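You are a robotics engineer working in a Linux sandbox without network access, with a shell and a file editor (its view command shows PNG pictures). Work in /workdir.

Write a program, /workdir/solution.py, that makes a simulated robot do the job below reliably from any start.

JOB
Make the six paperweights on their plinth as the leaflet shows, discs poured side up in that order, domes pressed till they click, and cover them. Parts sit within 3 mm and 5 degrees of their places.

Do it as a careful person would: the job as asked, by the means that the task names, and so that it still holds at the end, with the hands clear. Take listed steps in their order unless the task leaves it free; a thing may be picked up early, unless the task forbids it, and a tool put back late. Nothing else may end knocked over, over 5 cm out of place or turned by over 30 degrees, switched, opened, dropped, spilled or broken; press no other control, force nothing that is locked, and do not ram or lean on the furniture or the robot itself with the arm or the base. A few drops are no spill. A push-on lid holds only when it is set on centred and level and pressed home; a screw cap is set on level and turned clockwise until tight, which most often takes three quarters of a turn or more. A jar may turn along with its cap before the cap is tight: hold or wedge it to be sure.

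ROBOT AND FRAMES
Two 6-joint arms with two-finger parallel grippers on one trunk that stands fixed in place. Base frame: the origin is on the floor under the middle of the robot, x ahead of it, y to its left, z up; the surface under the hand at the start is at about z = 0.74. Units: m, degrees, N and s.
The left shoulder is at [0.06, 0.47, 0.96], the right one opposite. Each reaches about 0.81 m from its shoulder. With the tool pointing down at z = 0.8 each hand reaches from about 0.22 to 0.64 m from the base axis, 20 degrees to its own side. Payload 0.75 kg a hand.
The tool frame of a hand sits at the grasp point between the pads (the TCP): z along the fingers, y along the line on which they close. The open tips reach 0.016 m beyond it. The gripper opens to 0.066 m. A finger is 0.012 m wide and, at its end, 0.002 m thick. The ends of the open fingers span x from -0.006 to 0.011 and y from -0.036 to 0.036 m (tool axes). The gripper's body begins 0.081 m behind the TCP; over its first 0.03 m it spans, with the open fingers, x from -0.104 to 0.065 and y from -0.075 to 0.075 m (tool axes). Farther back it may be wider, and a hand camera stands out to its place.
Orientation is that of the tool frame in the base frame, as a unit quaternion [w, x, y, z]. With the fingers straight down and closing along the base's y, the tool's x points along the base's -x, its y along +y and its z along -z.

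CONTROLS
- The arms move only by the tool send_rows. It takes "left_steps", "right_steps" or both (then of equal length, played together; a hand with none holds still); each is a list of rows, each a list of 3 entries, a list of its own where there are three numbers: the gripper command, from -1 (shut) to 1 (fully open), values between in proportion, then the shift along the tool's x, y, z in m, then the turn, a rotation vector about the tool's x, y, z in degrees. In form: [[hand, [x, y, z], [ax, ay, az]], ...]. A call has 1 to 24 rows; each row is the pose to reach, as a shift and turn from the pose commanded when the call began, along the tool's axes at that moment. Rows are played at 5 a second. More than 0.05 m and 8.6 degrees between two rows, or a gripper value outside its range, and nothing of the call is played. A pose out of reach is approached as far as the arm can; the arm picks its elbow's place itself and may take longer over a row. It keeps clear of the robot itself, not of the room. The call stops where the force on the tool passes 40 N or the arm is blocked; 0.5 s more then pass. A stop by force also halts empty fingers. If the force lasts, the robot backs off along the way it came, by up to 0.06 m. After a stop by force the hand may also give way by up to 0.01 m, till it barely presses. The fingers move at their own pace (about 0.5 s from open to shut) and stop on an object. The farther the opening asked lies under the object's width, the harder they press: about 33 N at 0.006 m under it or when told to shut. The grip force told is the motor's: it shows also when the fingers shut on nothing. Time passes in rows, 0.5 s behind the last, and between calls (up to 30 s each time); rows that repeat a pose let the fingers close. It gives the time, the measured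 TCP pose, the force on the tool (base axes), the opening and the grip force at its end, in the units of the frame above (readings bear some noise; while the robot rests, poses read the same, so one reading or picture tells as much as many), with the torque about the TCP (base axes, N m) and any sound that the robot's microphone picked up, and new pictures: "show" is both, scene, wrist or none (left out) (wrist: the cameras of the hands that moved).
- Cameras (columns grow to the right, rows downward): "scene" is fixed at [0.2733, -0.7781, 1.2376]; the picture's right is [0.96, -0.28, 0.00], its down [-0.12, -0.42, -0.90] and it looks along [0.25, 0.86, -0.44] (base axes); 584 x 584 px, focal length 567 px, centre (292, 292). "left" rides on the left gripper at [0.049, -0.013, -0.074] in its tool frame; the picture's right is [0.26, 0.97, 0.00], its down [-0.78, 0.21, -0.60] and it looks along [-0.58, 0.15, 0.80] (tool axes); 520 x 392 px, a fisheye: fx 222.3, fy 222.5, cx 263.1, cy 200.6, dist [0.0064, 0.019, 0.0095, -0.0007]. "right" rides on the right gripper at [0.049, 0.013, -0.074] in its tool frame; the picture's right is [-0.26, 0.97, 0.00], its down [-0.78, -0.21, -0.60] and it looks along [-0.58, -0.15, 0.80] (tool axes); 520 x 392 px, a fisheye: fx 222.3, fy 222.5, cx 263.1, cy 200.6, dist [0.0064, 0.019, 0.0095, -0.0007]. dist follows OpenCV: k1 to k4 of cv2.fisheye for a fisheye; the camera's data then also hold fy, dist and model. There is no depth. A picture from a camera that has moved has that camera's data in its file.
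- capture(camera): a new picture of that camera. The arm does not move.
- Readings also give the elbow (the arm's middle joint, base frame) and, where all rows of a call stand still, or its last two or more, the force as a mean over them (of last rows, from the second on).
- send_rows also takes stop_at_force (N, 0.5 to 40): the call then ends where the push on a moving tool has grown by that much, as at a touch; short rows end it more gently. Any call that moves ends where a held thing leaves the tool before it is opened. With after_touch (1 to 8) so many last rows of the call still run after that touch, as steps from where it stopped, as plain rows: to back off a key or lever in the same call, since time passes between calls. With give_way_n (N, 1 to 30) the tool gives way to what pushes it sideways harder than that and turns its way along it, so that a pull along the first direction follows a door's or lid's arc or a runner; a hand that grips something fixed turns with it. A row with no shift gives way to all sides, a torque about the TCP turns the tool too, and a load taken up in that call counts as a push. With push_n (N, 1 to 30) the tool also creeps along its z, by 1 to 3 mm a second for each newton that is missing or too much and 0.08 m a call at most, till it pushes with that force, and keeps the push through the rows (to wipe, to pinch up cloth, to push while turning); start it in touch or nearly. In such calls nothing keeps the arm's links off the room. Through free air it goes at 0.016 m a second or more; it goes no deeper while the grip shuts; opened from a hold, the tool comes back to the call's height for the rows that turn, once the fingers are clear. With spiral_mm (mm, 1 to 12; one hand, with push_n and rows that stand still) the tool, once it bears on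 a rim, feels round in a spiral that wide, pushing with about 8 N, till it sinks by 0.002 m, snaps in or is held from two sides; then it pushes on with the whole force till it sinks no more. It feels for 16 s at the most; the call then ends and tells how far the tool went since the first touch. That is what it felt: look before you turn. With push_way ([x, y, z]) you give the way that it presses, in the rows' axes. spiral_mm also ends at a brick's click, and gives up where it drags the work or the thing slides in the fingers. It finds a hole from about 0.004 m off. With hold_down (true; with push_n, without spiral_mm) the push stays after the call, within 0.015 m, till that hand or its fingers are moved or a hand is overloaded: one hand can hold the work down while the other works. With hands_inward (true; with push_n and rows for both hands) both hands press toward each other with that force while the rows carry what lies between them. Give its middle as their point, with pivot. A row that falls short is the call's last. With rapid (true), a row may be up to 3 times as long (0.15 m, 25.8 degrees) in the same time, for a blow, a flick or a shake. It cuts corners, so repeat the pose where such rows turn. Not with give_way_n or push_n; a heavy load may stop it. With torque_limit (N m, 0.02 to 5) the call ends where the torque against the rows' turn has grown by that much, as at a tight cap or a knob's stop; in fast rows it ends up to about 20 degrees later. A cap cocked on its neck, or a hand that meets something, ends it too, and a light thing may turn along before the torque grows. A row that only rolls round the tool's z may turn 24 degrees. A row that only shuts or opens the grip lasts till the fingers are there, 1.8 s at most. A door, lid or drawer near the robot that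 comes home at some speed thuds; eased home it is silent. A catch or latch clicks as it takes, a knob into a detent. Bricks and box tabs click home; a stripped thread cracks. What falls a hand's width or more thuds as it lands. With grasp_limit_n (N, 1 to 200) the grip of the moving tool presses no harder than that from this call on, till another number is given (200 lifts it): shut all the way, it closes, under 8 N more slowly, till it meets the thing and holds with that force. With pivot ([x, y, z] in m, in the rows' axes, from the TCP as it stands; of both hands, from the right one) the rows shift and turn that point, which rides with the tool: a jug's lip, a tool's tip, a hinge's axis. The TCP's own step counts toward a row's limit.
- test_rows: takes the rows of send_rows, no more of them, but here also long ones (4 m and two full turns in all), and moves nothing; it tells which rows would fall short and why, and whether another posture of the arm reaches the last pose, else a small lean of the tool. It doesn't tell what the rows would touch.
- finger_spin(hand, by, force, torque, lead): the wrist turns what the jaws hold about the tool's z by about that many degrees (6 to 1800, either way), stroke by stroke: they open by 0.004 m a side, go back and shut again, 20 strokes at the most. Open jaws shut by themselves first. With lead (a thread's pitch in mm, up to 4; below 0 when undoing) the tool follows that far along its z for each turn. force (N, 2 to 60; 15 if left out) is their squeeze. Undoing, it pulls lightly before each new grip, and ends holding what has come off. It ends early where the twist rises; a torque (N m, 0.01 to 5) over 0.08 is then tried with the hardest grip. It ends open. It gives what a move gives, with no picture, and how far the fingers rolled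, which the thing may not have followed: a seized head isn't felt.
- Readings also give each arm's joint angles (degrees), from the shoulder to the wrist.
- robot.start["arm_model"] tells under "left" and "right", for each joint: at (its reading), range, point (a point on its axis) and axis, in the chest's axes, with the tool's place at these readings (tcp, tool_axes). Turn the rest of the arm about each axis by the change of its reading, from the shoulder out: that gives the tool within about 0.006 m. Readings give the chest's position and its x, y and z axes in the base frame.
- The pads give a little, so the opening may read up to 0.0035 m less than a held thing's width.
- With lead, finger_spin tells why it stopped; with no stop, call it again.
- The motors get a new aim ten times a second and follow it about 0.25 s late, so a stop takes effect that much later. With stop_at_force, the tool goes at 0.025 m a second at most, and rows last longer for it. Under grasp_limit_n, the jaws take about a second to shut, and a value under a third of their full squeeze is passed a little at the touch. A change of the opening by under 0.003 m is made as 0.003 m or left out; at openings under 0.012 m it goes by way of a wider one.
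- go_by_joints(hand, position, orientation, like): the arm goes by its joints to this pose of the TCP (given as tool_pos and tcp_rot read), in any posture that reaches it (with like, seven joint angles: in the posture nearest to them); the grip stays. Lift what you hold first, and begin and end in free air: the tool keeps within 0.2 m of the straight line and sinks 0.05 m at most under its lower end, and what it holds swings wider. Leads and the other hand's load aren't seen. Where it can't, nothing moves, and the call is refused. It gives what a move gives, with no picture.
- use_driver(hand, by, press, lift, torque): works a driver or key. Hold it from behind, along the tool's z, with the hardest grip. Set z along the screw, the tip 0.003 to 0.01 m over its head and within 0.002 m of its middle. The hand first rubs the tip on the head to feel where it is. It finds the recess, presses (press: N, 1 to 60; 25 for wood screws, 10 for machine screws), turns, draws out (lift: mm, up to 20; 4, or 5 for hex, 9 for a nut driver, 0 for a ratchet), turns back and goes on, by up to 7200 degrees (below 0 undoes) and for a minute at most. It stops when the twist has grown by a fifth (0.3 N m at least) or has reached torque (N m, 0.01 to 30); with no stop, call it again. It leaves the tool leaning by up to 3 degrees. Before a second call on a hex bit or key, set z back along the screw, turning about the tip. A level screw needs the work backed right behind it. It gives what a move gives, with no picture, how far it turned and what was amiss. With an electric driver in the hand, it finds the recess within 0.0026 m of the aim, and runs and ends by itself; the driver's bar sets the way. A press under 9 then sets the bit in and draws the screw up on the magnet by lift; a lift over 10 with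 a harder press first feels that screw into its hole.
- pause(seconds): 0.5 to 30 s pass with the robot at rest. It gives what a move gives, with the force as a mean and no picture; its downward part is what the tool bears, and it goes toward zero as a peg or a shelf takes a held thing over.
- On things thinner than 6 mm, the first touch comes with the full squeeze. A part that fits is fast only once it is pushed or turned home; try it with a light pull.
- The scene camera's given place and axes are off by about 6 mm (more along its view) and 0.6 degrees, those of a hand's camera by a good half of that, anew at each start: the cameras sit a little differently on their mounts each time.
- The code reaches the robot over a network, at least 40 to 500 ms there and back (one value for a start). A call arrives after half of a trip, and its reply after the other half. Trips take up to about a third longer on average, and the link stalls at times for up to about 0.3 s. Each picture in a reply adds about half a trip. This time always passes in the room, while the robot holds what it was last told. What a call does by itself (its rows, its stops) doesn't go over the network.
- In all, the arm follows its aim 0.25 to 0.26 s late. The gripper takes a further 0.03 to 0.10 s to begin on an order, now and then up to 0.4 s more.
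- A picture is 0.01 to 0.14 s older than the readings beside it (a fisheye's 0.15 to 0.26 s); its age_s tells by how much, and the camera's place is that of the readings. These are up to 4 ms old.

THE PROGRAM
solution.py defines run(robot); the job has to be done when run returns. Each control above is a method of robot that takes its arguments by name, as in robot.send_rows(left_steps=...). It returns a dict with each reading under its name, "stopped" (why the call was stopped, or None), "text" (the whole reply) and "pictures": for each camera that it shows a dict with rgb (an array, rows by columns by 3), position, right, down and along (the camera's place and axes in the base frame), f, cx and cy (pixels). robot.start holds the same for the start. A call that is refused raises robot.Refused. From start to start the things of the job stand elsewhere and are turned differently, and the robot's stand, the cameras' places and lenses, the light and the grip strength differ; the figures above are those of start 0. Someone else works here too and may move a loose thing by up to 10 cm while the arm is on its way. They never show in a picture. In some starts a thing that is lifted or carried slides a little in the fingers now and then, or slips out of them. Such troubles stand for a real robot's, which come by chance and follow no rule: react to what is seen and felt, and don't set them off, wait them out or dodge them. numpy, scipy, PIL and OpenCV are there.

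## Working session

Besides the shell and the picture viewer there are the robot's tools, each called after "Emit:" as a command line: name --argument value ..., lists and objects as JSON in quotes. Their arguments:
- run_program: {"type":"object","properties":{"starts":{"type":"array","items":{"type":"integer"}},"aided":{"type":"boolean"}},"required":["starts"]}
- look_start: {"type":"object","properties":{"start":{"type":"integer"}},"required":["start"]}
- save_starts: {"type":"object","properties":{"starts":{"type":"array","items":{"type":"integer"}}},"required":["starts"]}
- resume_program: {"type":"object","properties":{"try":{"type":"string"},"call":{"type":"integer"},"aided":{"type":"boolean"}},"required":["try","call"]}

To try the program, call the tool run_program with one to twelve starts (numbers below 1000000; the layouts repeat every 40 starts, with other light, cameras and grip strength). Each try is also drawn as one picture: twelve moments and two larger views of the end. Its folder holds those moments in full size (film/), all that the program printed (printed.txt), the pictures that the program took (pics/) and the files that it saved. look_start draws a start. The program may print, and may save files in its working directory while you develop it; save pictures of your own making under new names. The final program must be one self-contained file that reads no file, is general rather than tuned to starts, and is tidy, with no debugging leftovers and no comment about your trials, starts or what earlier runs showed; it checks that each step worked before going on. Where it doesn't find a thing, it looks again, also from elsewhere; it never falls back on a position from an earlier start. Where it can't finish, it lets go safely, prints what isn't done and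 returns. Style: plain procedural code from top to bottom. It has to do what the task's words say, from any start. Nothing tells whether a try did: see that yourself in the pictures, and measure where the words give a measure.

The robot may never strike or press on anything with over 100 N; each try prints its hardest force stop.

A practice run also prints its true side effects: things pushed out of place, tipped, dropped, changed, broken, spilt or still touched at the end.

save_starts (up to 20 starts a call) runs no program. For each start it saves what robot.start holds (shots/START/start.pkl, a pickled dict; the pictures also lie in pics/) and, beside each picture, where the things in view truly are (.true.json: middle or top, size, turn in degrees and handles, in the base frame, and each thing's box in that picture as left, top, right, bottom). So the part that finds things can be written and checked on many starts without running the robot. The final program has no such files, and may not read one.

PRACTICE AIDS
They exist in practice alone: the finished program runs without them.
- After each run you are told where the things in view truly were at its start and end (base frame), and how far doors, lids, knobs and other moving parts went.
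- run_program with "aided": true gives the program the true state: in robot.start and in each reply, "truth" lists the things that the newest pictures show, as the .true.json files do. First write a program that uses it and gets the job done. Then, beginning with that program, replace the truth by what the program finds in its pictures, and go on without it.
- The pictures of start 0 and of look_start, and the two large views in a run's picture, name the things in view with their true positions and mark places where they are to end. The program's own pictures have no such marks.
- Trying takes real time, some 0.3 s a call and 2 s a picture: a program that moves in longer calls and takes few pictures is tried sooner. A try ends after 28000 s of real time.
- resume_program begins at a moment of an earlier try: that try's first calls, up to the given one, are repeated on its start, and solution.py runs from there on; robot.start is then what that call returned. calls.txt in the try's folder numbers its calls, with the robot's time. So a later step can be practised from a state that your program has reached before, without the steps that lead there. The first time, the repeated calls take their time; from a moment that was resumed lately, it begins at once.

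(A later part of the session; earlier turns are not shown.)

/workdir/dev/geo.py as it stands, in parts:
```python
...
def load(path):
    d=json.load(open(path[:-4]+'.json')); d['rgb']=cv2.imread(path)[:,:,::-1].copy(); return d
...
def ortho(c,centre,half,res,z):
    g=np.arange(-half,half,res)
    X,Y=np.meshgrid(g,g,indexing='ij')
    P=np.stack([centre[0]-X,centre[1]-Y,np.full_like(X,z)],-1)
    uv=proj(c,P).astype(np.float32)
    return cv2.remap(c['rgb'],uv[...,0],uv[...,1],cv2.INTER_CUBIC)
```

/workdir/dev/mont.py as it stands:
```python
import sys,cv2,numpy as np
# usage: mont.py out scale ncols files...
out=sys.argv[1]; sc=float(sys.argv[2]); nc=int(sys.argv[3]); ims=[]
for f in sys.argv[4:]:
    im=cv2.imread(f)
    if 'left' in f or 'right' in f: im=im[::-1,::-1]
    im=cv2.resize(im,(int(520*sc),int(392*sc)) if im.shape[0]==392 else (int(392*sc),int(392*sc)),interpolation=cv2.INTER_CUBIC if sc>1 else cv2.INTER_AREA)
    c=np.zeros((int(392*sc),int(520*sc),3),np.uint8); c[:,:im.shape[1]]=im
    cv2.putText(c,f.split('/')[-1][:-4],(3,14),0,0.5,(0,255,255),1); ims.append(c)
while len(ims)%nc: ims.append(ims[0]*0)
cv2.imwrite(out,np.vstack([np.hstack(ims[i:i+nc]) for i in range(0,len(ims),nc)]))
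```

View /workdir/v/a.png

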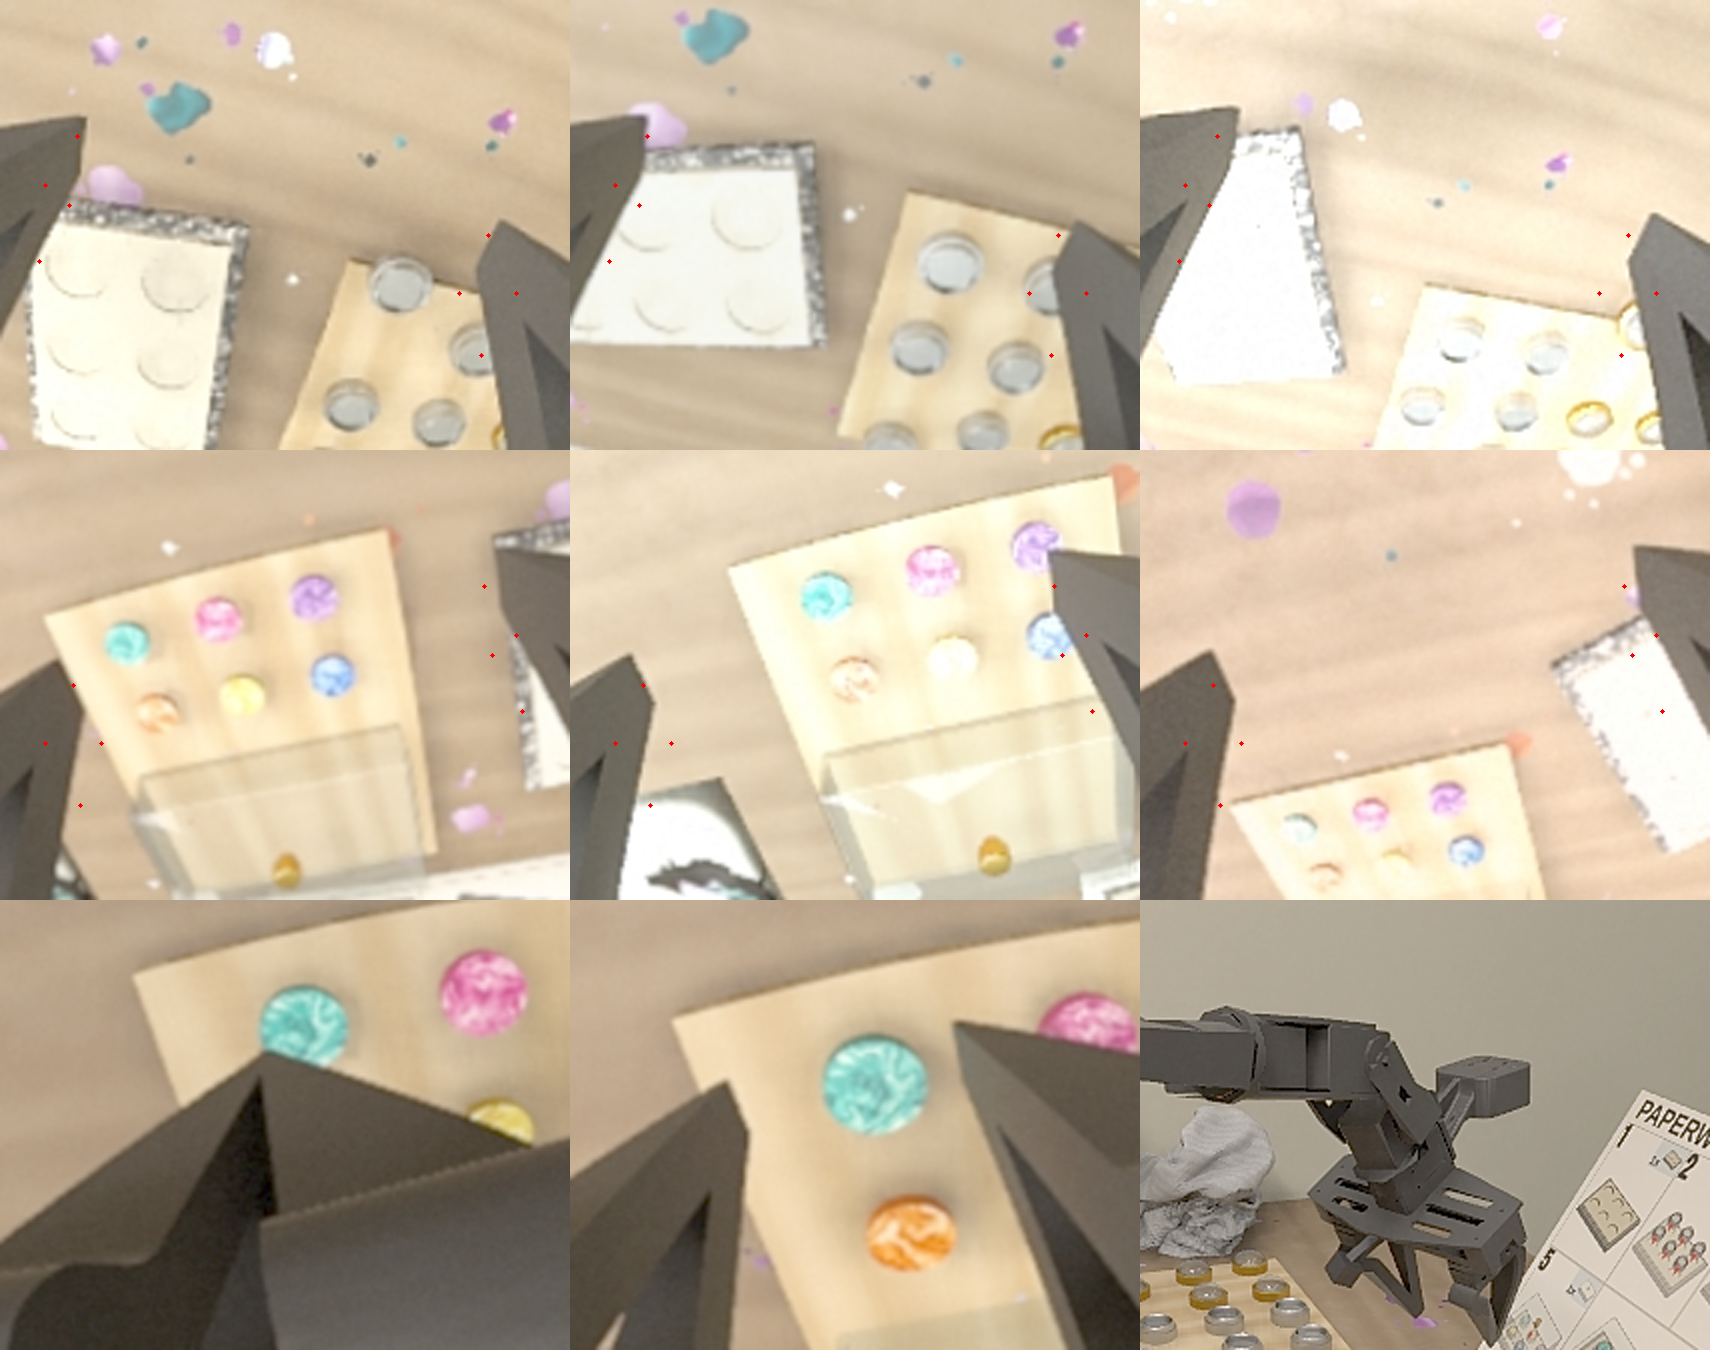

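```bash
cd /workdir/dev; python3 -c "
from geo import *
ims=[]
for s,cn in ((14,'scene'),(3,'left'),(3,'scene'),(2,'scene')):
    c=load(f'../shots/{s}/pics/000_{cn}.png')
    cx,cy,h,res=0.55,0.0,0.56,0.0016
    im=ortho(c,(cx,cy),h,res,0.742).copy()
    if cn=='scene': im=(255*(im/255)**0.7).astype(np.uint8)
    for x in np.arange(0.1,1.05,0.1):
        v=int((cx+h-x)/res); cv2.line(im,(0,v),(12,v),(255,255,0),1); cv2.putText(im,'%.1f'%x,(14,v+4),0,0.4,(255,255,0))
    for y in np.arange(-0.5,0.55,0.1):
        u=int((cy+h-y)/res); cv2.putText(im,'%.1f'%y,(u-10,690),0,0.4,(255,255,0))
    for sy in (0.47,-0.47):
        cv2.circle(im,(int((cy+h-sy)/res),int((cx+h-0.06)/res)),int(0.6/res),(0,255,0),1)
    ims.append(im[:700,:700])
cv2.imwrite('../v/a.png',np.vstack([np.hstack(ims[:2]),np.hstack(ims[2:])])[:,:,::-1])
"
```

```text
(no output)
```

View /workdir/v/a.png

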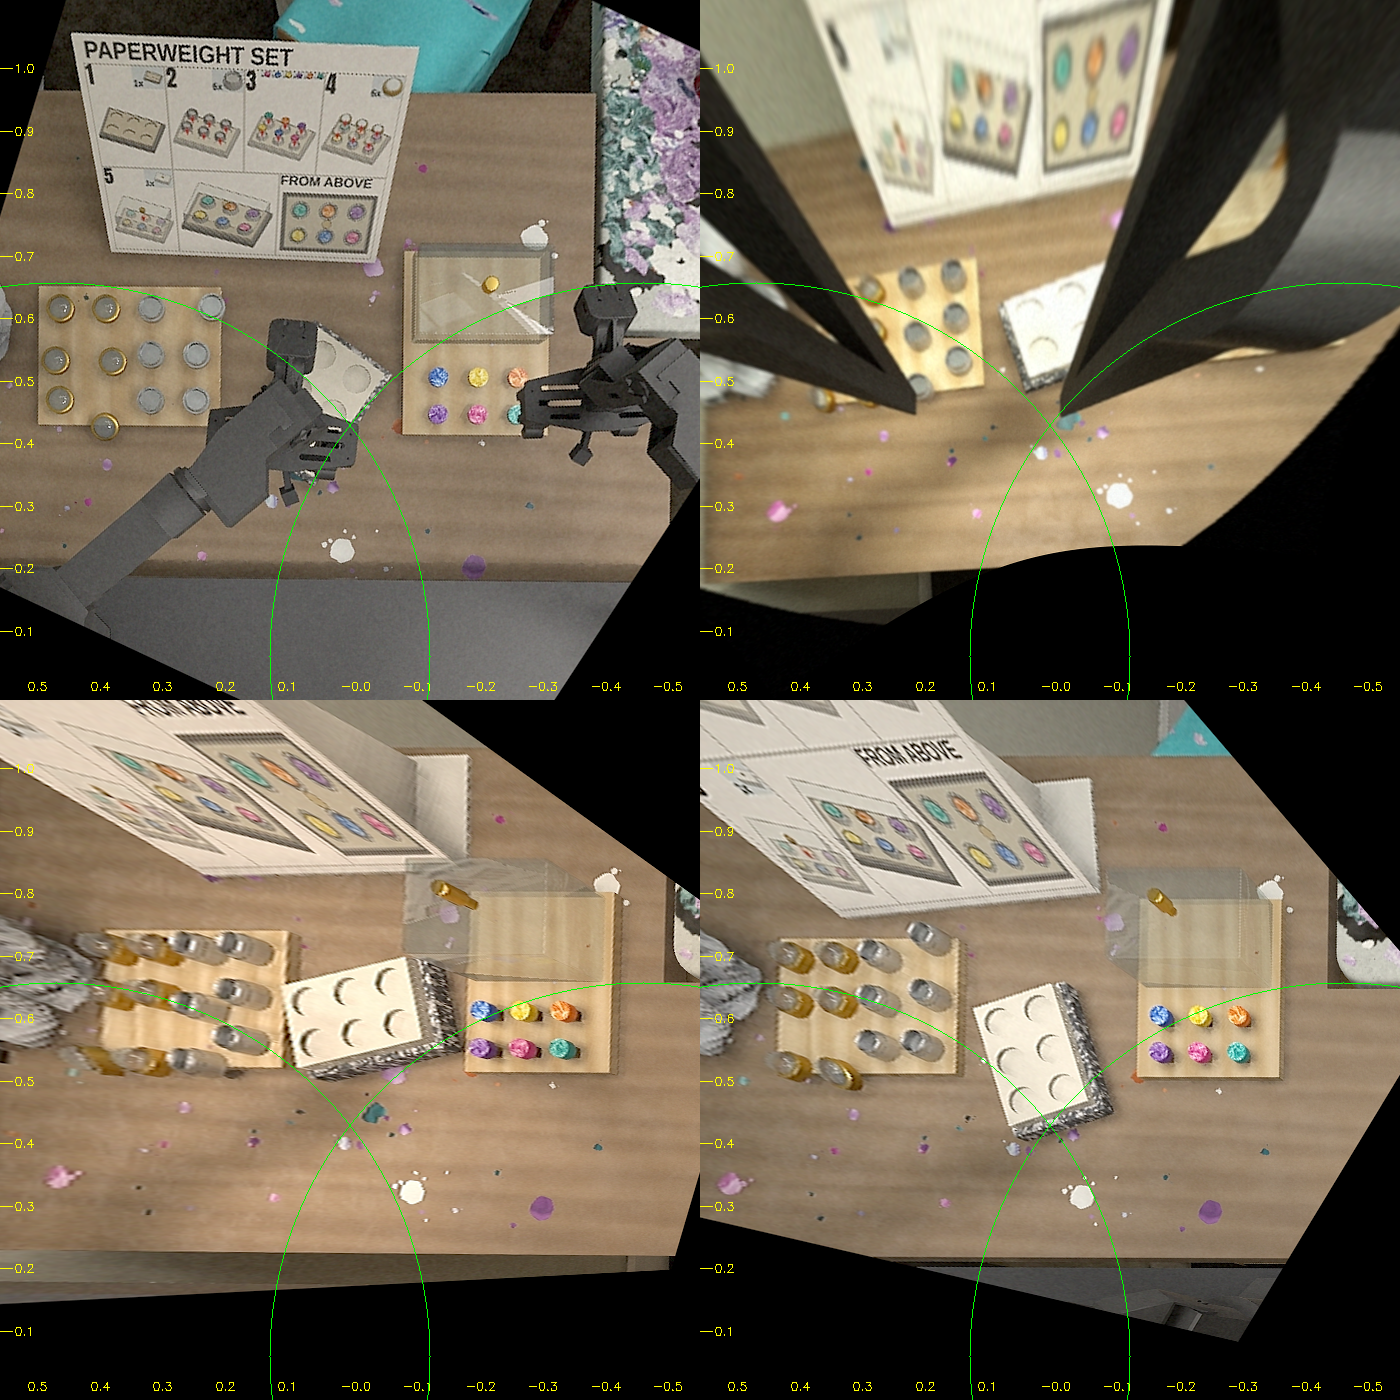

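```bash
cd /workdir
cat > dev/base1.py <<'EOF'
import numpy as np, pickle, cv2
from scipy.spatial.transform import Rotation as Rot
LOG=open('log.txt','w')
np.set_printoptions(precision=2,suppress=True,linewidth=200)
def say(*a): print(*a,file=LOG,flush=True)
def quat_R(q):
    return Rot.from_quat([q[1],q[2],q[3],q[0]]).as_matrix()
DOWN=np.diag([-1.,1.,-1.])
def ori(yaw,tilt=0):
    return Rot.from_euler('z',yaw,degrees=True).as_matrix()@Rot.from_euler('y',-tilt,degrees=True).as_matrix()@DOWN
J=[0,1,3,4,5,6]
A={}
def rodr(v): return cv2.Rodrigues(np.asarray(v,float))[0]
def chain(hand,q):
    m=A[hand]['model']; R=np.eye(3); t=np.array([0,0,0.96]); ax=[]; pt=[]
    for j,a in zip(J,q):
        w=np.array(m['axis'][j],float); w/=np.linalg.norm(w); o=np.array(m['point'][j])
        ax.append(R@w); pt.append(R@o+t)
        T=rodr(w*np.radians(a-m['at'][j])); t=t+R@(o-T@o); R=R@T
    p=R@m['tcp']+t; ax=np.array(ax)
    return p,R@A[hand]['R0'],np.radians(np.vstack([np.cross(ax,p-np.array(pt)).T,ax.T]))
def fk(hand,q): return chain(hand,q)[:2]
def ik(hand,p,R,q):
    q=np.array(q,float)
    for _ in range(40):
        a,B,Jm=chain(hand,q); e=np.r_[p-a,Rot.from_matrix(R@B.T).as_rotvec()]
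        if np.abs(e).max()<1e-6: break
        s=np.linalg.lstsq(Jm,e,rcond=None)[0]; q+=s/max(1,np.abs(s).max()/15)
    return q
SH={'left':np.array([0.06,0.47]),'right':np.array([0.06,-0.47])}
def radial(hand,p):
    d=np.array(p[:2])-SH[hand]; return np.degrees(np.arctan2(d[1],d[0]))
log=[]
def read(r):
    for h,a in A.items():
        a['p']=np.array(r[h+'_tool_pos']); a['R']=quat_R(r[h+'_tcp_rot'])
        a['q']=ik(h,a['p'],a['R'],np.array(r[h+'_joint angles'])[J])
def init(robot):
    s=robot.start
    for h in ('left','right'):
        m=s['arm_model'][h]; u,_,vt=np.linalg.svd(np.array(m['tool_axes']).T)
        A[h]=dict(model=m,R0=u@vt,g=1,bias=np.array([0,0.55,-0.2,0,0.1,0]),band=np.array([0.2,0.85,0.5,0.3,0.3,0.3]))
    read(s)
    for a in A.values(): a['qc']=a['q'].copy()
def send(robot,hand,qs,gs,show='none',tag='',**kw):
    a=A[hand]
    for i in range(0,len(qs),24):
        p0,R0=fk(hand,a['qc']); rows=[]
        for q,g in zip(qs[i:i+24],gs[i:i+24]):
            p,R=fk(hand,q); rows.append([float(g),(R0.T@(p-p0)).tolist(),Rot.from_matrix(R0.T@R).as_rotvec(degrees=True).tolist()])
        r=robot.send_rows(**{hand+'_steps':rows},show=show if i+24>=len(qs) else 'none',**kw)
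        a['qc']=np.array(q); a['g']=g; read(r)
    r=dict(r); r.update(hand=hand,qc=a['qc'],q=a['q'],tag=tag); log.append(r)
    return r
def go(robot,hand,p,R,g=None,show='none',step=0.025,tag='',learn=True,**kw):
    a=A[hand]; g=a['g'] if g is None else g; p=np.array(p,float)
    rv=Rot.from_matrix(R@a['R'].T).as_rotvec(); d=p-a['p']
    n=int(max(2,np.ceil(np.linalg.norm(d)/step),np.ceil(np.linalg.norm(rv)/0.1)))
    fr=list(np.arange(1,n+1)/n)
    if np.linalg.norm(d)/n>0.008: fr=fr[:-1]+[1-0.4/n,1-0.12/n,1]
    q=a['q']; qc=a['qc']; qs=[]; q0=q
    for f in fr:
        q=ik(hand,a['p']+d*f,rodr(rv*f)@a['R'],q); way=np.sign(q-q0)*(abs(q-q0)>0.03)
        qc=np.where(way!=0,q-a['bias']+way*a['band'],qc); q0=np.where(way!=0,q,q0); qs.append(qc)
    qb=a['q']; r=send(robot,hand,qs,[g]*len(qs),show=show,tag=tag,**kw)
    r['qd']=q; r['qb']=qb; r['pd']=p
    say(len(log)-1,tag,hand,np.round(p*1000),'err',np.round((R*[-1,1,-1]).T@(a['p']-p)*1000,1),'dq',a['q']-q,r['stopped'] or '',r[hand+'_contact_force'],r[hand+'_opening'],r[hand+'_gripper_force'],[l for l in r['text'].split('\n') if 'sound' in l or 'hear' in l] or '')
    return r
def grip(robot,hand,g,show='none',tag='',**kw):
    r=send(robot,hand,[A[hand]['qc']]*2,[g]*2,show=show,tag=tag,**kw)
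    say(len(log)-1,tag,'grip',g,r[hand+'_opening'],r[hand+'_gripper_force'],A[hand]['p']*1000,r['stopped'] or '')
    return r
def save(robot):
    pickle.dump((robot.start,log),open('log.pkl','wb'))
def truth(r,name): return [t for t in r['truth'] if name in t['name']]
EOF
cat dev/base1.py > solution.py; cat >> solution.py <<'EOF'
def run(robot):
    init(robot); s=robot.start
    go(robot,'right',[0.33,-0.4,0.98],ori(15))
    def look(hand,p,back,z,tilt,dyaw=0,via=None):
        y=radial(hand,p)+dyaw; u=np.array([np.cos(np.radians(y)),np.sin(np.radians(y))])
        if via: go(robot,hand,np.r_[p[:2]-u*back,via],ori(y,tilt))
        return go(robot,hand,np.r_[p[:2]-u*back,z],ori(y,tilt),show='wrist',tag='view')
    for p in (np.array([0.413,0.28]),np.array([0.432,0.418])):
        look('left',p,0,0.80,-35,via=0.86); look('left',p,0,0.80,-15); look('left',p,0,0.80,0); look('left',p,0.01,0.795,20)
        look('left',p,0.05,0.80,35); look('left',p,0.04,0.768,38); look('left',p,0.06,0.84,0)
    go(robot,'left',[0.33,0.3,0.95],ori(-25))
    p=np.array([0.439,-0.249])
    look('right',p,0,0.80,-30,via=0.86); look('right',p,0.01,0.795,20); look('right',p,0.05,0.80,35);look('right',p,0.04,0.77,38); look('right',p,0.06,0.86,0)
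    p=np.array([0.622,-0.245])
    look('right',p,0.1,0.88,0); look('right',p,0.1,0.83,30);look('right',p,0.04,0.85,30); look('right',p,0.03,0.85,0);look('right',p,0.03,0.9,0)
    go(robot,'right',[0.50,-0.1,0.93],ori(10,35),show='wrist',tag='view')
    go(robot,'right',[0.33,-0.4,0.98],ori(15))
    pl=truth(s,'plinth')[0]; yaw=pl['yaw']; Rp=Rot.from_euler('z',yaw,degrees=True).as_matrix()
    b=np.r_[pl['centre'][:2],0]+Rp@[-0.033,-0.033,0]+[-0.002,-0.002,0]; y=yaw+90
    go(robot,'left',b+[0,0,0.85],ori(y,5),g=0.25)
    go(robot,'left',b+[0,0,0.79],ori(y,5),show='both',step=0.01,tag='over')
    go(robot,'left',b+[0,0,0.772],ori(y,5),show='both',step=0.004,tag='down')
    grip(robot,'left',-1,show='both')
    for k in range(1,5):
        r=go(robot,'left',b+[-0.04*k,0,0.774],ori(y,5),step=0.008,show='both' if k%2==0 else 'none',tag='drag')
    r=go(robot,'left',b+[-0.16,0,0.774],ori(y-40,5),step=0.008,show='both',tag='turn')
    grip(robot,'left',0.25)
    go(robot,'left',b+[-0.16,0,0.9],ori(y-40,5),show='both')
    save(robot)
EOF
```

```text
(no output)
```

Emit:
run_program --starts '[6]' --aided true

```text
start 6: the program crashed; ended at 31 s after 17 calls; force stops 0; side effects: paperweights left is still touched; picture: runs/006_start6/film.png
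truly, at the start (base frame, m): slate plinth middle [0.477, 0.003, 0.752], turned -85.0 degrees; metal setting middle [0.413, 0.28, 0.758], turned -153.0 degrees; teal poured disc middle [0.44, -0.311, 0.759], turned -89.0 degrees; metal setting middle [0.444, 0.21, 0.758], turned -164.0 degrees; orange poured disc middle [0.498, -0.309, 0.759], turned -89.0 degrees; metal setting middle [0.497, 0.284, 0.758], turned -72.0 degrees; purple poured disc middle [0.438, -0.187, 0.759], turned -89.0 degrees; metal setting middle [0.523, 0.21, 0.758], turned -85.0 degrees; yellow poured disc middle [0.497, -0.248, 0.759], turned -89.0 degrees; metal setting middle [0.588, 0.288, 0.758], turned -85.0 degrees; blue poured disc middle [0.496, -0.186, 0.759], turned -89.0 degrees; metal setting middle [0.607, 0.194, 0.758], turned 152.0 degrees; pink poured disc middle [0.439, -0.249, 0.759], turned -89.0 degrees; clear cover middle [0.622, -0.245, 0.784], turned -89.0 degrees; glass dome middle [0.432, 0.418, 0.76], turned -85.0 degrees; glass dome middle [0.438, 0.347, 0.76], turned -85.0 degrees
truly, at the end (base frame, m): slate plinth middle [0.477, 0.003, 0.752], turned -85.0 degrees; metal setting middle [0.413, 0.28, 0.758], turned -153.0 degrees; teal poured disc middle [0.44, -0.311, 0.759], turned -89.0 degrees; metal setting middle [0.445, 0.21, 0.758], turned -164.0 degrees; orange poured disc middle [0.498, -0.309, 0.759], turned -89.0 degrees; metal setting middle [0.497, 0.284, 0.758], turned -72.0 degrees; purple poured disc middle [0.438, -0.187, 0.759], turned -89.0 degrees; metal setting middle [0.523, 0.21, 0.758], turned -85.0 degrees; yellow poured disc middle [0.497, -0.248, 0.759], turned -89.0 degrees; metal setting middle [0.588, 0.288, 0.758],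 turned -85.0 degrees; blue poured disc middle [0.496, -0.186, 0.759], turned -89.0 degrees; metal setting middle [0.607, 0.194, 0.758], turned 152.0 degrees; pink poured disc middle [0.439, -0.249, 0.759], turned -89.0 degrees; clear cover middle [0.622, -0.245, 0.784], turned -89.0 degrees; glass dome middle [0.432, 0.418, 0.76], turned -85.0 degrees; glass dome middle [0.438, 0.347, 0.76], turned -85.0 degrees
Traceback (most recent call last):
  File "solution.py", line 85, in run
    look('left',p,0.05,0.80,35); look('left',p,0.04,0.768,38); look('left',p,0.06,0.84,0)
                                                               ~~~~^^^^^^^^^^^^^^^^^^^^^^
  File "solution.py", line 82, in look
    return go(robot,hand,np.r_[p[:2]-u*back,z],ori(y,tilt),show='wrist',tag='view')
  File "solution.py", line 65, in go
    qb=a['q']; r=send(robot,hand,qs,[g]*len(qs),show=show,tag=tag,**kw)
                 ~~~~^^^^^^^^^^^^^^^^^^^^^^^^^^^^^^^^^^^^^^^^^^^^^^^^^^
  File "solution.py", line 51, in send
    r=robot.send_rows(**{hand+'_steps':rows},show=show if i+24>=len(qs) else 'none',**kw)
Refused: row 1 steps farther than a row can; nothing moved
```

```bash
cd /workdir; D=$(ls -d runs/*_start6 | tail -1); cat $D/log.txt | cut -c1-200; ls $D/pics | grep png | tr '\n' ' '
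```

```text
0  right [ 330. -400.  980.] err [-1.   0.2  2.1] dq [-0.37 -1.03  0.58  0.59 -0.65 -0.49]  [10.5, 3.1, 2.2] 0.066 0.1 
1  left [413. 280. 860.] err [ 0.2 -0.1  0.2] dq [-0.06 -0.06  0.05  0.15 -0.14 -0.3 ]  [-13.8, 6.7, 1.0] 0.066 0.0 
2 view left [413. 280. 800.] err [ 0.  -1.1 -0.2] dq [ 0.04 -0.03  0.08  0.23 -0.1  -0.24]  [3.4, -1.0, 4.0] 0.066 0.0 
3 view left [413. 280. 800.] err [-0.5 -1.2  2. ] dq [ 0.05 -0.3   0.04  0.26  0.14  0.19]  [12.2, -6.6, -5.3] 0.066 0.1 
4 view left [413. 280. 800.] err [ 0.3 -0.9  2.6] dq [ 0.03 -0.38  0.02  0.27  0.2  -0.68]  [10.8, -6.0, -5.4] 0.066 0.0 
5 view left [404. 285. 795.] err [ 1.7 -1.   3.4] dq [-0.16 -0.66  0.1   2.17  0.23 -1.95]  [8.9, -5.7, -7.2] 0.066 0.0 
6 view left [369. 304. 800.] err [ 2.8 -4.1  3.3] dq [ 0.58 -0.81  0.44 -0.7  -0.56  1.38]  [8.0, -4.0, -7.7] 0.066 0.1 
7 view left [378. 299. 768.] err [ 2.3 -1.7 -0.1] dq [ 0.17 -0.1  -0.2  -0.43  0.01  1.11]  [-6.0, 1.8, 6.9] 0.066 0.0 
8 view left [360. 308. 840.] err [-1.  -0.6  0.9] dq [-0.15 -0.38  0.36  0.57 -0.19 -0.36]  [-9.4, 4.8, -0.1] 0.066 0.1 
9  left [432. 418. 860.] err [-0.2 -2.3 -1.8] dq [ 0.08 -0.01  0.36  0.52 -0.26  0.11]  [-14.4, 1.8, 0.3] 0.066 0.0 
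10 view left [432. 418. 800.] err [ 0.8 -2.6 -2.5] dq [ 0.07  0.14  0.28  0.62 -0.47 -0.72]  [3.6, -1.0, 4.2] 0.066 0.0 
11 view left [432. 418. 800.] err [-0.5 -2.4 -0.8] dq [-0.01  0.01  0.15  0.78 -0.12 -0.35]  [13.5, -1.4, -6.1] 0.066 0.1 
12 view left [432. 418. 800.] err [-1.  -2.6  0.4] dq [ 0.02 -0.15  0.16  1.    0.06 -0.65]  [12.2, -1.6, -4.3] 0.066 0.0 
13 view left [422. 419. 795.] err [ 0.3 -2.1  2.4] dq [ 0.02 -0.54  0.26  2.52  0.03 -1.84]  [9.3, -1.3, -5.4] 0.066 0.1 
14 view left [382. 425. 800.] err [ 19.5  -3.5 -11.6] dq [  0.21   1.15  -9.88  19.24  17.11 -18.21]  [9.5, -1.9, -5.5] 0.066 0.0 
15 view left [392. 424. 768.] err [13.4 -3.8 -9.7] dq [   0.31   -1.56   -8.1  -183.44  -37.38  184.33]  [0.4, 0.2, 12.6] 0.0658 0.1 
000_left.png 000_right.png 000_scene.png 004_left.png 005_left.png 006_left.png 007_left.png 009_left.png 010_left.png 011_left.png 014_left.png 015_left.png 017_left.png 018_left.png 019_left.png 020_left.png 
```

```bash
cd /workdir; python3 - <<'EOF'
s=open('solution.py').read()
a=s.index("    for p in (np.array([0.413"); b=s.index("    go(robot,'left',[0.33,0.3,0.95]")
open('solution.py','w').write(s[:a]+s[b:])
EOF
cat > dev/crop.py <<'EOF'
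import sys,cv2,numpy as np
# usage: crop.py out scale ncols x0 y0 w h files...  (coordinates in the turned picture)
out=sys.argv[1]; sc=float(sys.argv[2]); nc,x0,y0,w,h=map(int,sys.argv[3:8]); ims=[]
for f in sys.argv[8:]:
    im=cv2.imread(f)
    if 'scene' not in f: im=im[::-1,::-1]
    c=cv2.resize(im[y0:y0+h,x0:x0+w],None,fx=sc,fy=sc,interpolation=cv2.INTER_CUBIC)
    cv2.putText(c,f.split('/')[-1][:-4],(3,14),0,0.5,(0,255,255),1); ims.append(c)
while len(ims)%nc: ims.append(ims[0]*0)
cv2.imwrite(out,np.vstack([np.hstack(ims[i:i+nc]) for i in range(0,len(ims),nc)]))
EOF
P=runs/006_start6/pics; python3 dev/crop.py v/a.png 3 3 170 150 180 140 $P/0{04,06,07,09,10,14,17,18,20}_left.png
```

```text
(no output)
```

Emit:
run_program --starts '[6]' --aided true

```text
start 6: the program ran to its end; ended at 62 s after 26 calls; force stops 0; side effects: none; picture: runs/007_start6/film.png
truly, at the start (base frame, m): slate plinth middle [0.477, 0.003, 0.752], turned -85.0 degrees; metal setting middle [0.413, 0.28, 0.758], turned -153.0 degrees; teal poured disc middle [0.44, -0.311, 0.759], turned -89.0 degrees; metal setting middle [0.444, 0.21, 0.758], turned -164.0 degrees; orange poured disc middle [0.498, -0.309, 0.759], turned -89.0 degrees; metal setting middle [0.497, 0.284, 0.758], turned -72.0 degrees; purple poured disc middle [0.438, -0.187, 0.759], turned -89.0 degrees; metal setting middle [0.523, 0.21, 0.758], turned -85.0 degrees; yellow poured disc middle [0.497, -0.248, 0.759], turned -89.0 degrees; metal setting middle [0.588, 0.288, 0.758], turned -85.0 degrees; blue poured disc middle [0.496, -0.186, 0.759], turned -89.0 degrees; metal setting middle [0.607, 0.194, 0.758], turned 152.0 degrees; pink poured disc middle [0.439, -0.249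, 0.759], turned -89.0 degrees; clear cover middle [0.622, -0.245, 0.784], turned -89.0 degrees; glass dome middle [0.432, 0.418, 0.76], turned -85.0 degrees; glass dome middle [0.438, 0.347, 0.76], turned -85.0 degrees
truly, at the end (base frame, m): slate plinth middle [0.342, 0.016, 0.752], turned -87.0 degrees; metal setting middle [0.413, 0.28, 0.758], turned -153.0 degrees; teal poured disc middle [0.443, -0.309, 0.759], turned -91.0 degrees; metal setting middle [0.444, 0.21, 0.758], turned -164.0 degrees; orange poured disc middle [0.503, -0.308, 0.759], turned -89.0 degrees; metal setting middle [0.497, 0.284, 0.758], turned -72.0 degrees; purple poured disc middle [0.443, -0.185, 0.759], turned -89.0 degrees; metal setting middle [0.523, 0.21, 0.758], turned -85.0 degrees; yellow poured disc middle [0.502, -0.246, 0.759], turned -89.0 degrees; metal setting middle [0.588, 0.288, 0.758], turned -85.0 degrees; blue poured disc middle [0.501, -0.184, 0.759], turned -89.0 degrees; metal setting middle [0.607, 0.194, 0.758], turned 152.0 degrees; pink poured disc middle [0.444, -0.247, 0.759], turned -89.0 degrees; clear cover middle [0.627, -0.243, 0.784], turned -89.0 degrees; glass dome middle [0.432, 0.418, 0.76], turned -85.0 degrees; glass dome middle [0.438, 0.347, 0.76], turned -85.0 degrees
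```

View /workdir/v/a.png

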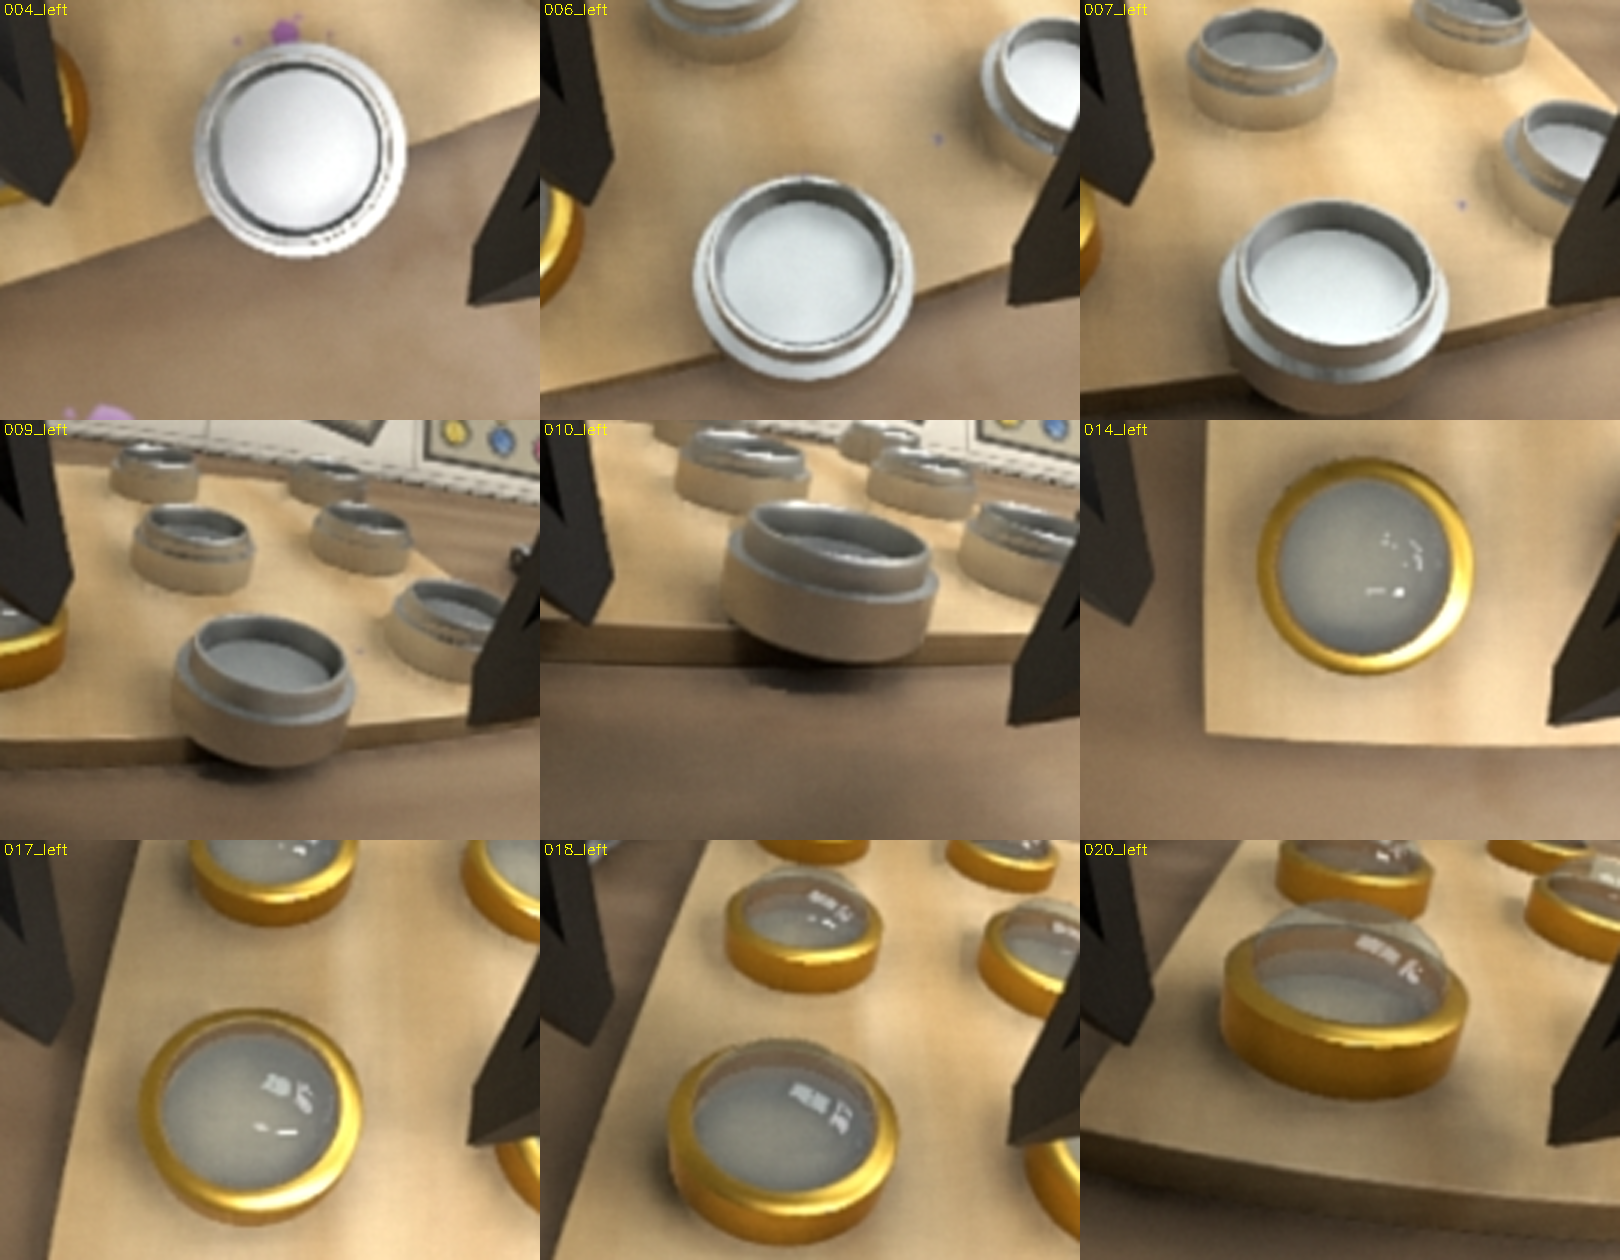

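```bash
cd /workdir; D=$(ls -d runs/*_start6 | tail -1); tail -12 $D/log.txt | cut -c1-200; ls $D/pics | grep png | tr '\n' ' '
```

```text
14  right [ 330. -400.  980.] err [-2.6  2.3  2.7] dq [ 0.1  -1.07  0.49  0.52 -0.06  0.14]  [8.5, 2.2, 0.0] 0.066 0.0 
15  left [439.  31. 850.] err [-0.7 -1.3  0.4] dq [ 0.16  0.18 -0.41 -0.05  0.22  0.31]  [-14.8, 17.7, -1.3] 0.0409 0.1 
16 over left [439.  31. 790.] err [ 0.4 -0.2 -1.8] dq [ 0.    0.54 -0.72 -0.09  0.42  0.29]  [3.3, -5.5, 3.0] 0.0409 0.0 
17 down left [439.  31. 772.] err [ 1.4 -0.7  4.6] dq [-0.08 -0.34 -0.27  0.13  0.38 -0.57]  [8.2, -10.8, 10.7] 0.0415 1.8 
18  grip -1 0.0221 30.7 [440.8  31.4 776.6] 
19 drag left [399.  31. 774.] err [19.3  6.9  1.6] dq [-1.83 -0.18 -0.24 -0.7  -0.81 -0.77]  [16.9, -14.9, -6.7] 0.0219 30.7 
20 drag left [359.  31. 774.] err [27.8 11.9  0.6] dq [-3.   -0.14 -0.3  -0.72 -0.43  0.52]  [17.4, -12.3, -6.6] 0.0221 31.3 
21 drag left [319.  31. 774.] err [34.4 13.8  0. ] dq [-3.82 -0.16 -0.27 -1.   -0.34  1.15]  [18.1, -13.3, -5.9] 0.0221 30.7 
22 drag left [279.  31. 774.] err [37.5 13.3 -0.3] dq [-4.27 -0.28 -0.07 -1.1  -0.37  1.61]  [18.2, -12.1, -1.0] 0.0221 30.9 
23 turn left [279.  31. 774.] err [14.6 27.5  2.3] dq [-3.44 -0.4  -0.05 -0.58  0.34  5.87]  [10.1, -2.9, 1.5] 0.0304 31.1 
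24  grip 0.25 0.0405 0.1 [304.4  43.1 778.6] 
25  left [279.  31. 900.] err [-0.2  0.2  1.3] dq [ 0.05 -0.11 -0.08 -0.12  0.25 -0.12]  [0.3, 0.2, -7.8] 0.0413 0.0 
000_left.png 000_right.png 000_scene.png 005_right.png 006_right.png 008_right.png 009_right.png 010_right.png 012_right.png 013_right.png 014_right.png 016_right.png 017_right.png 018_right.png 023_left.png 023_scene.png 024_left.png 024_scene.png 025_left.png 025_scene.png 027_left.png 027_scene.png 029_left.png 029_scene.png 030_left.png 030_scene.png 032_left.png 032_scene.png 
```

```bash
cd /workdir; P=runs/007_start6/pics; python3 dev/mont.py v/a.png 1.1 3 $P/0{06,09,12,13,14,16,17,18}_right.png $P/027_left.png
```

```text
(no output)
```

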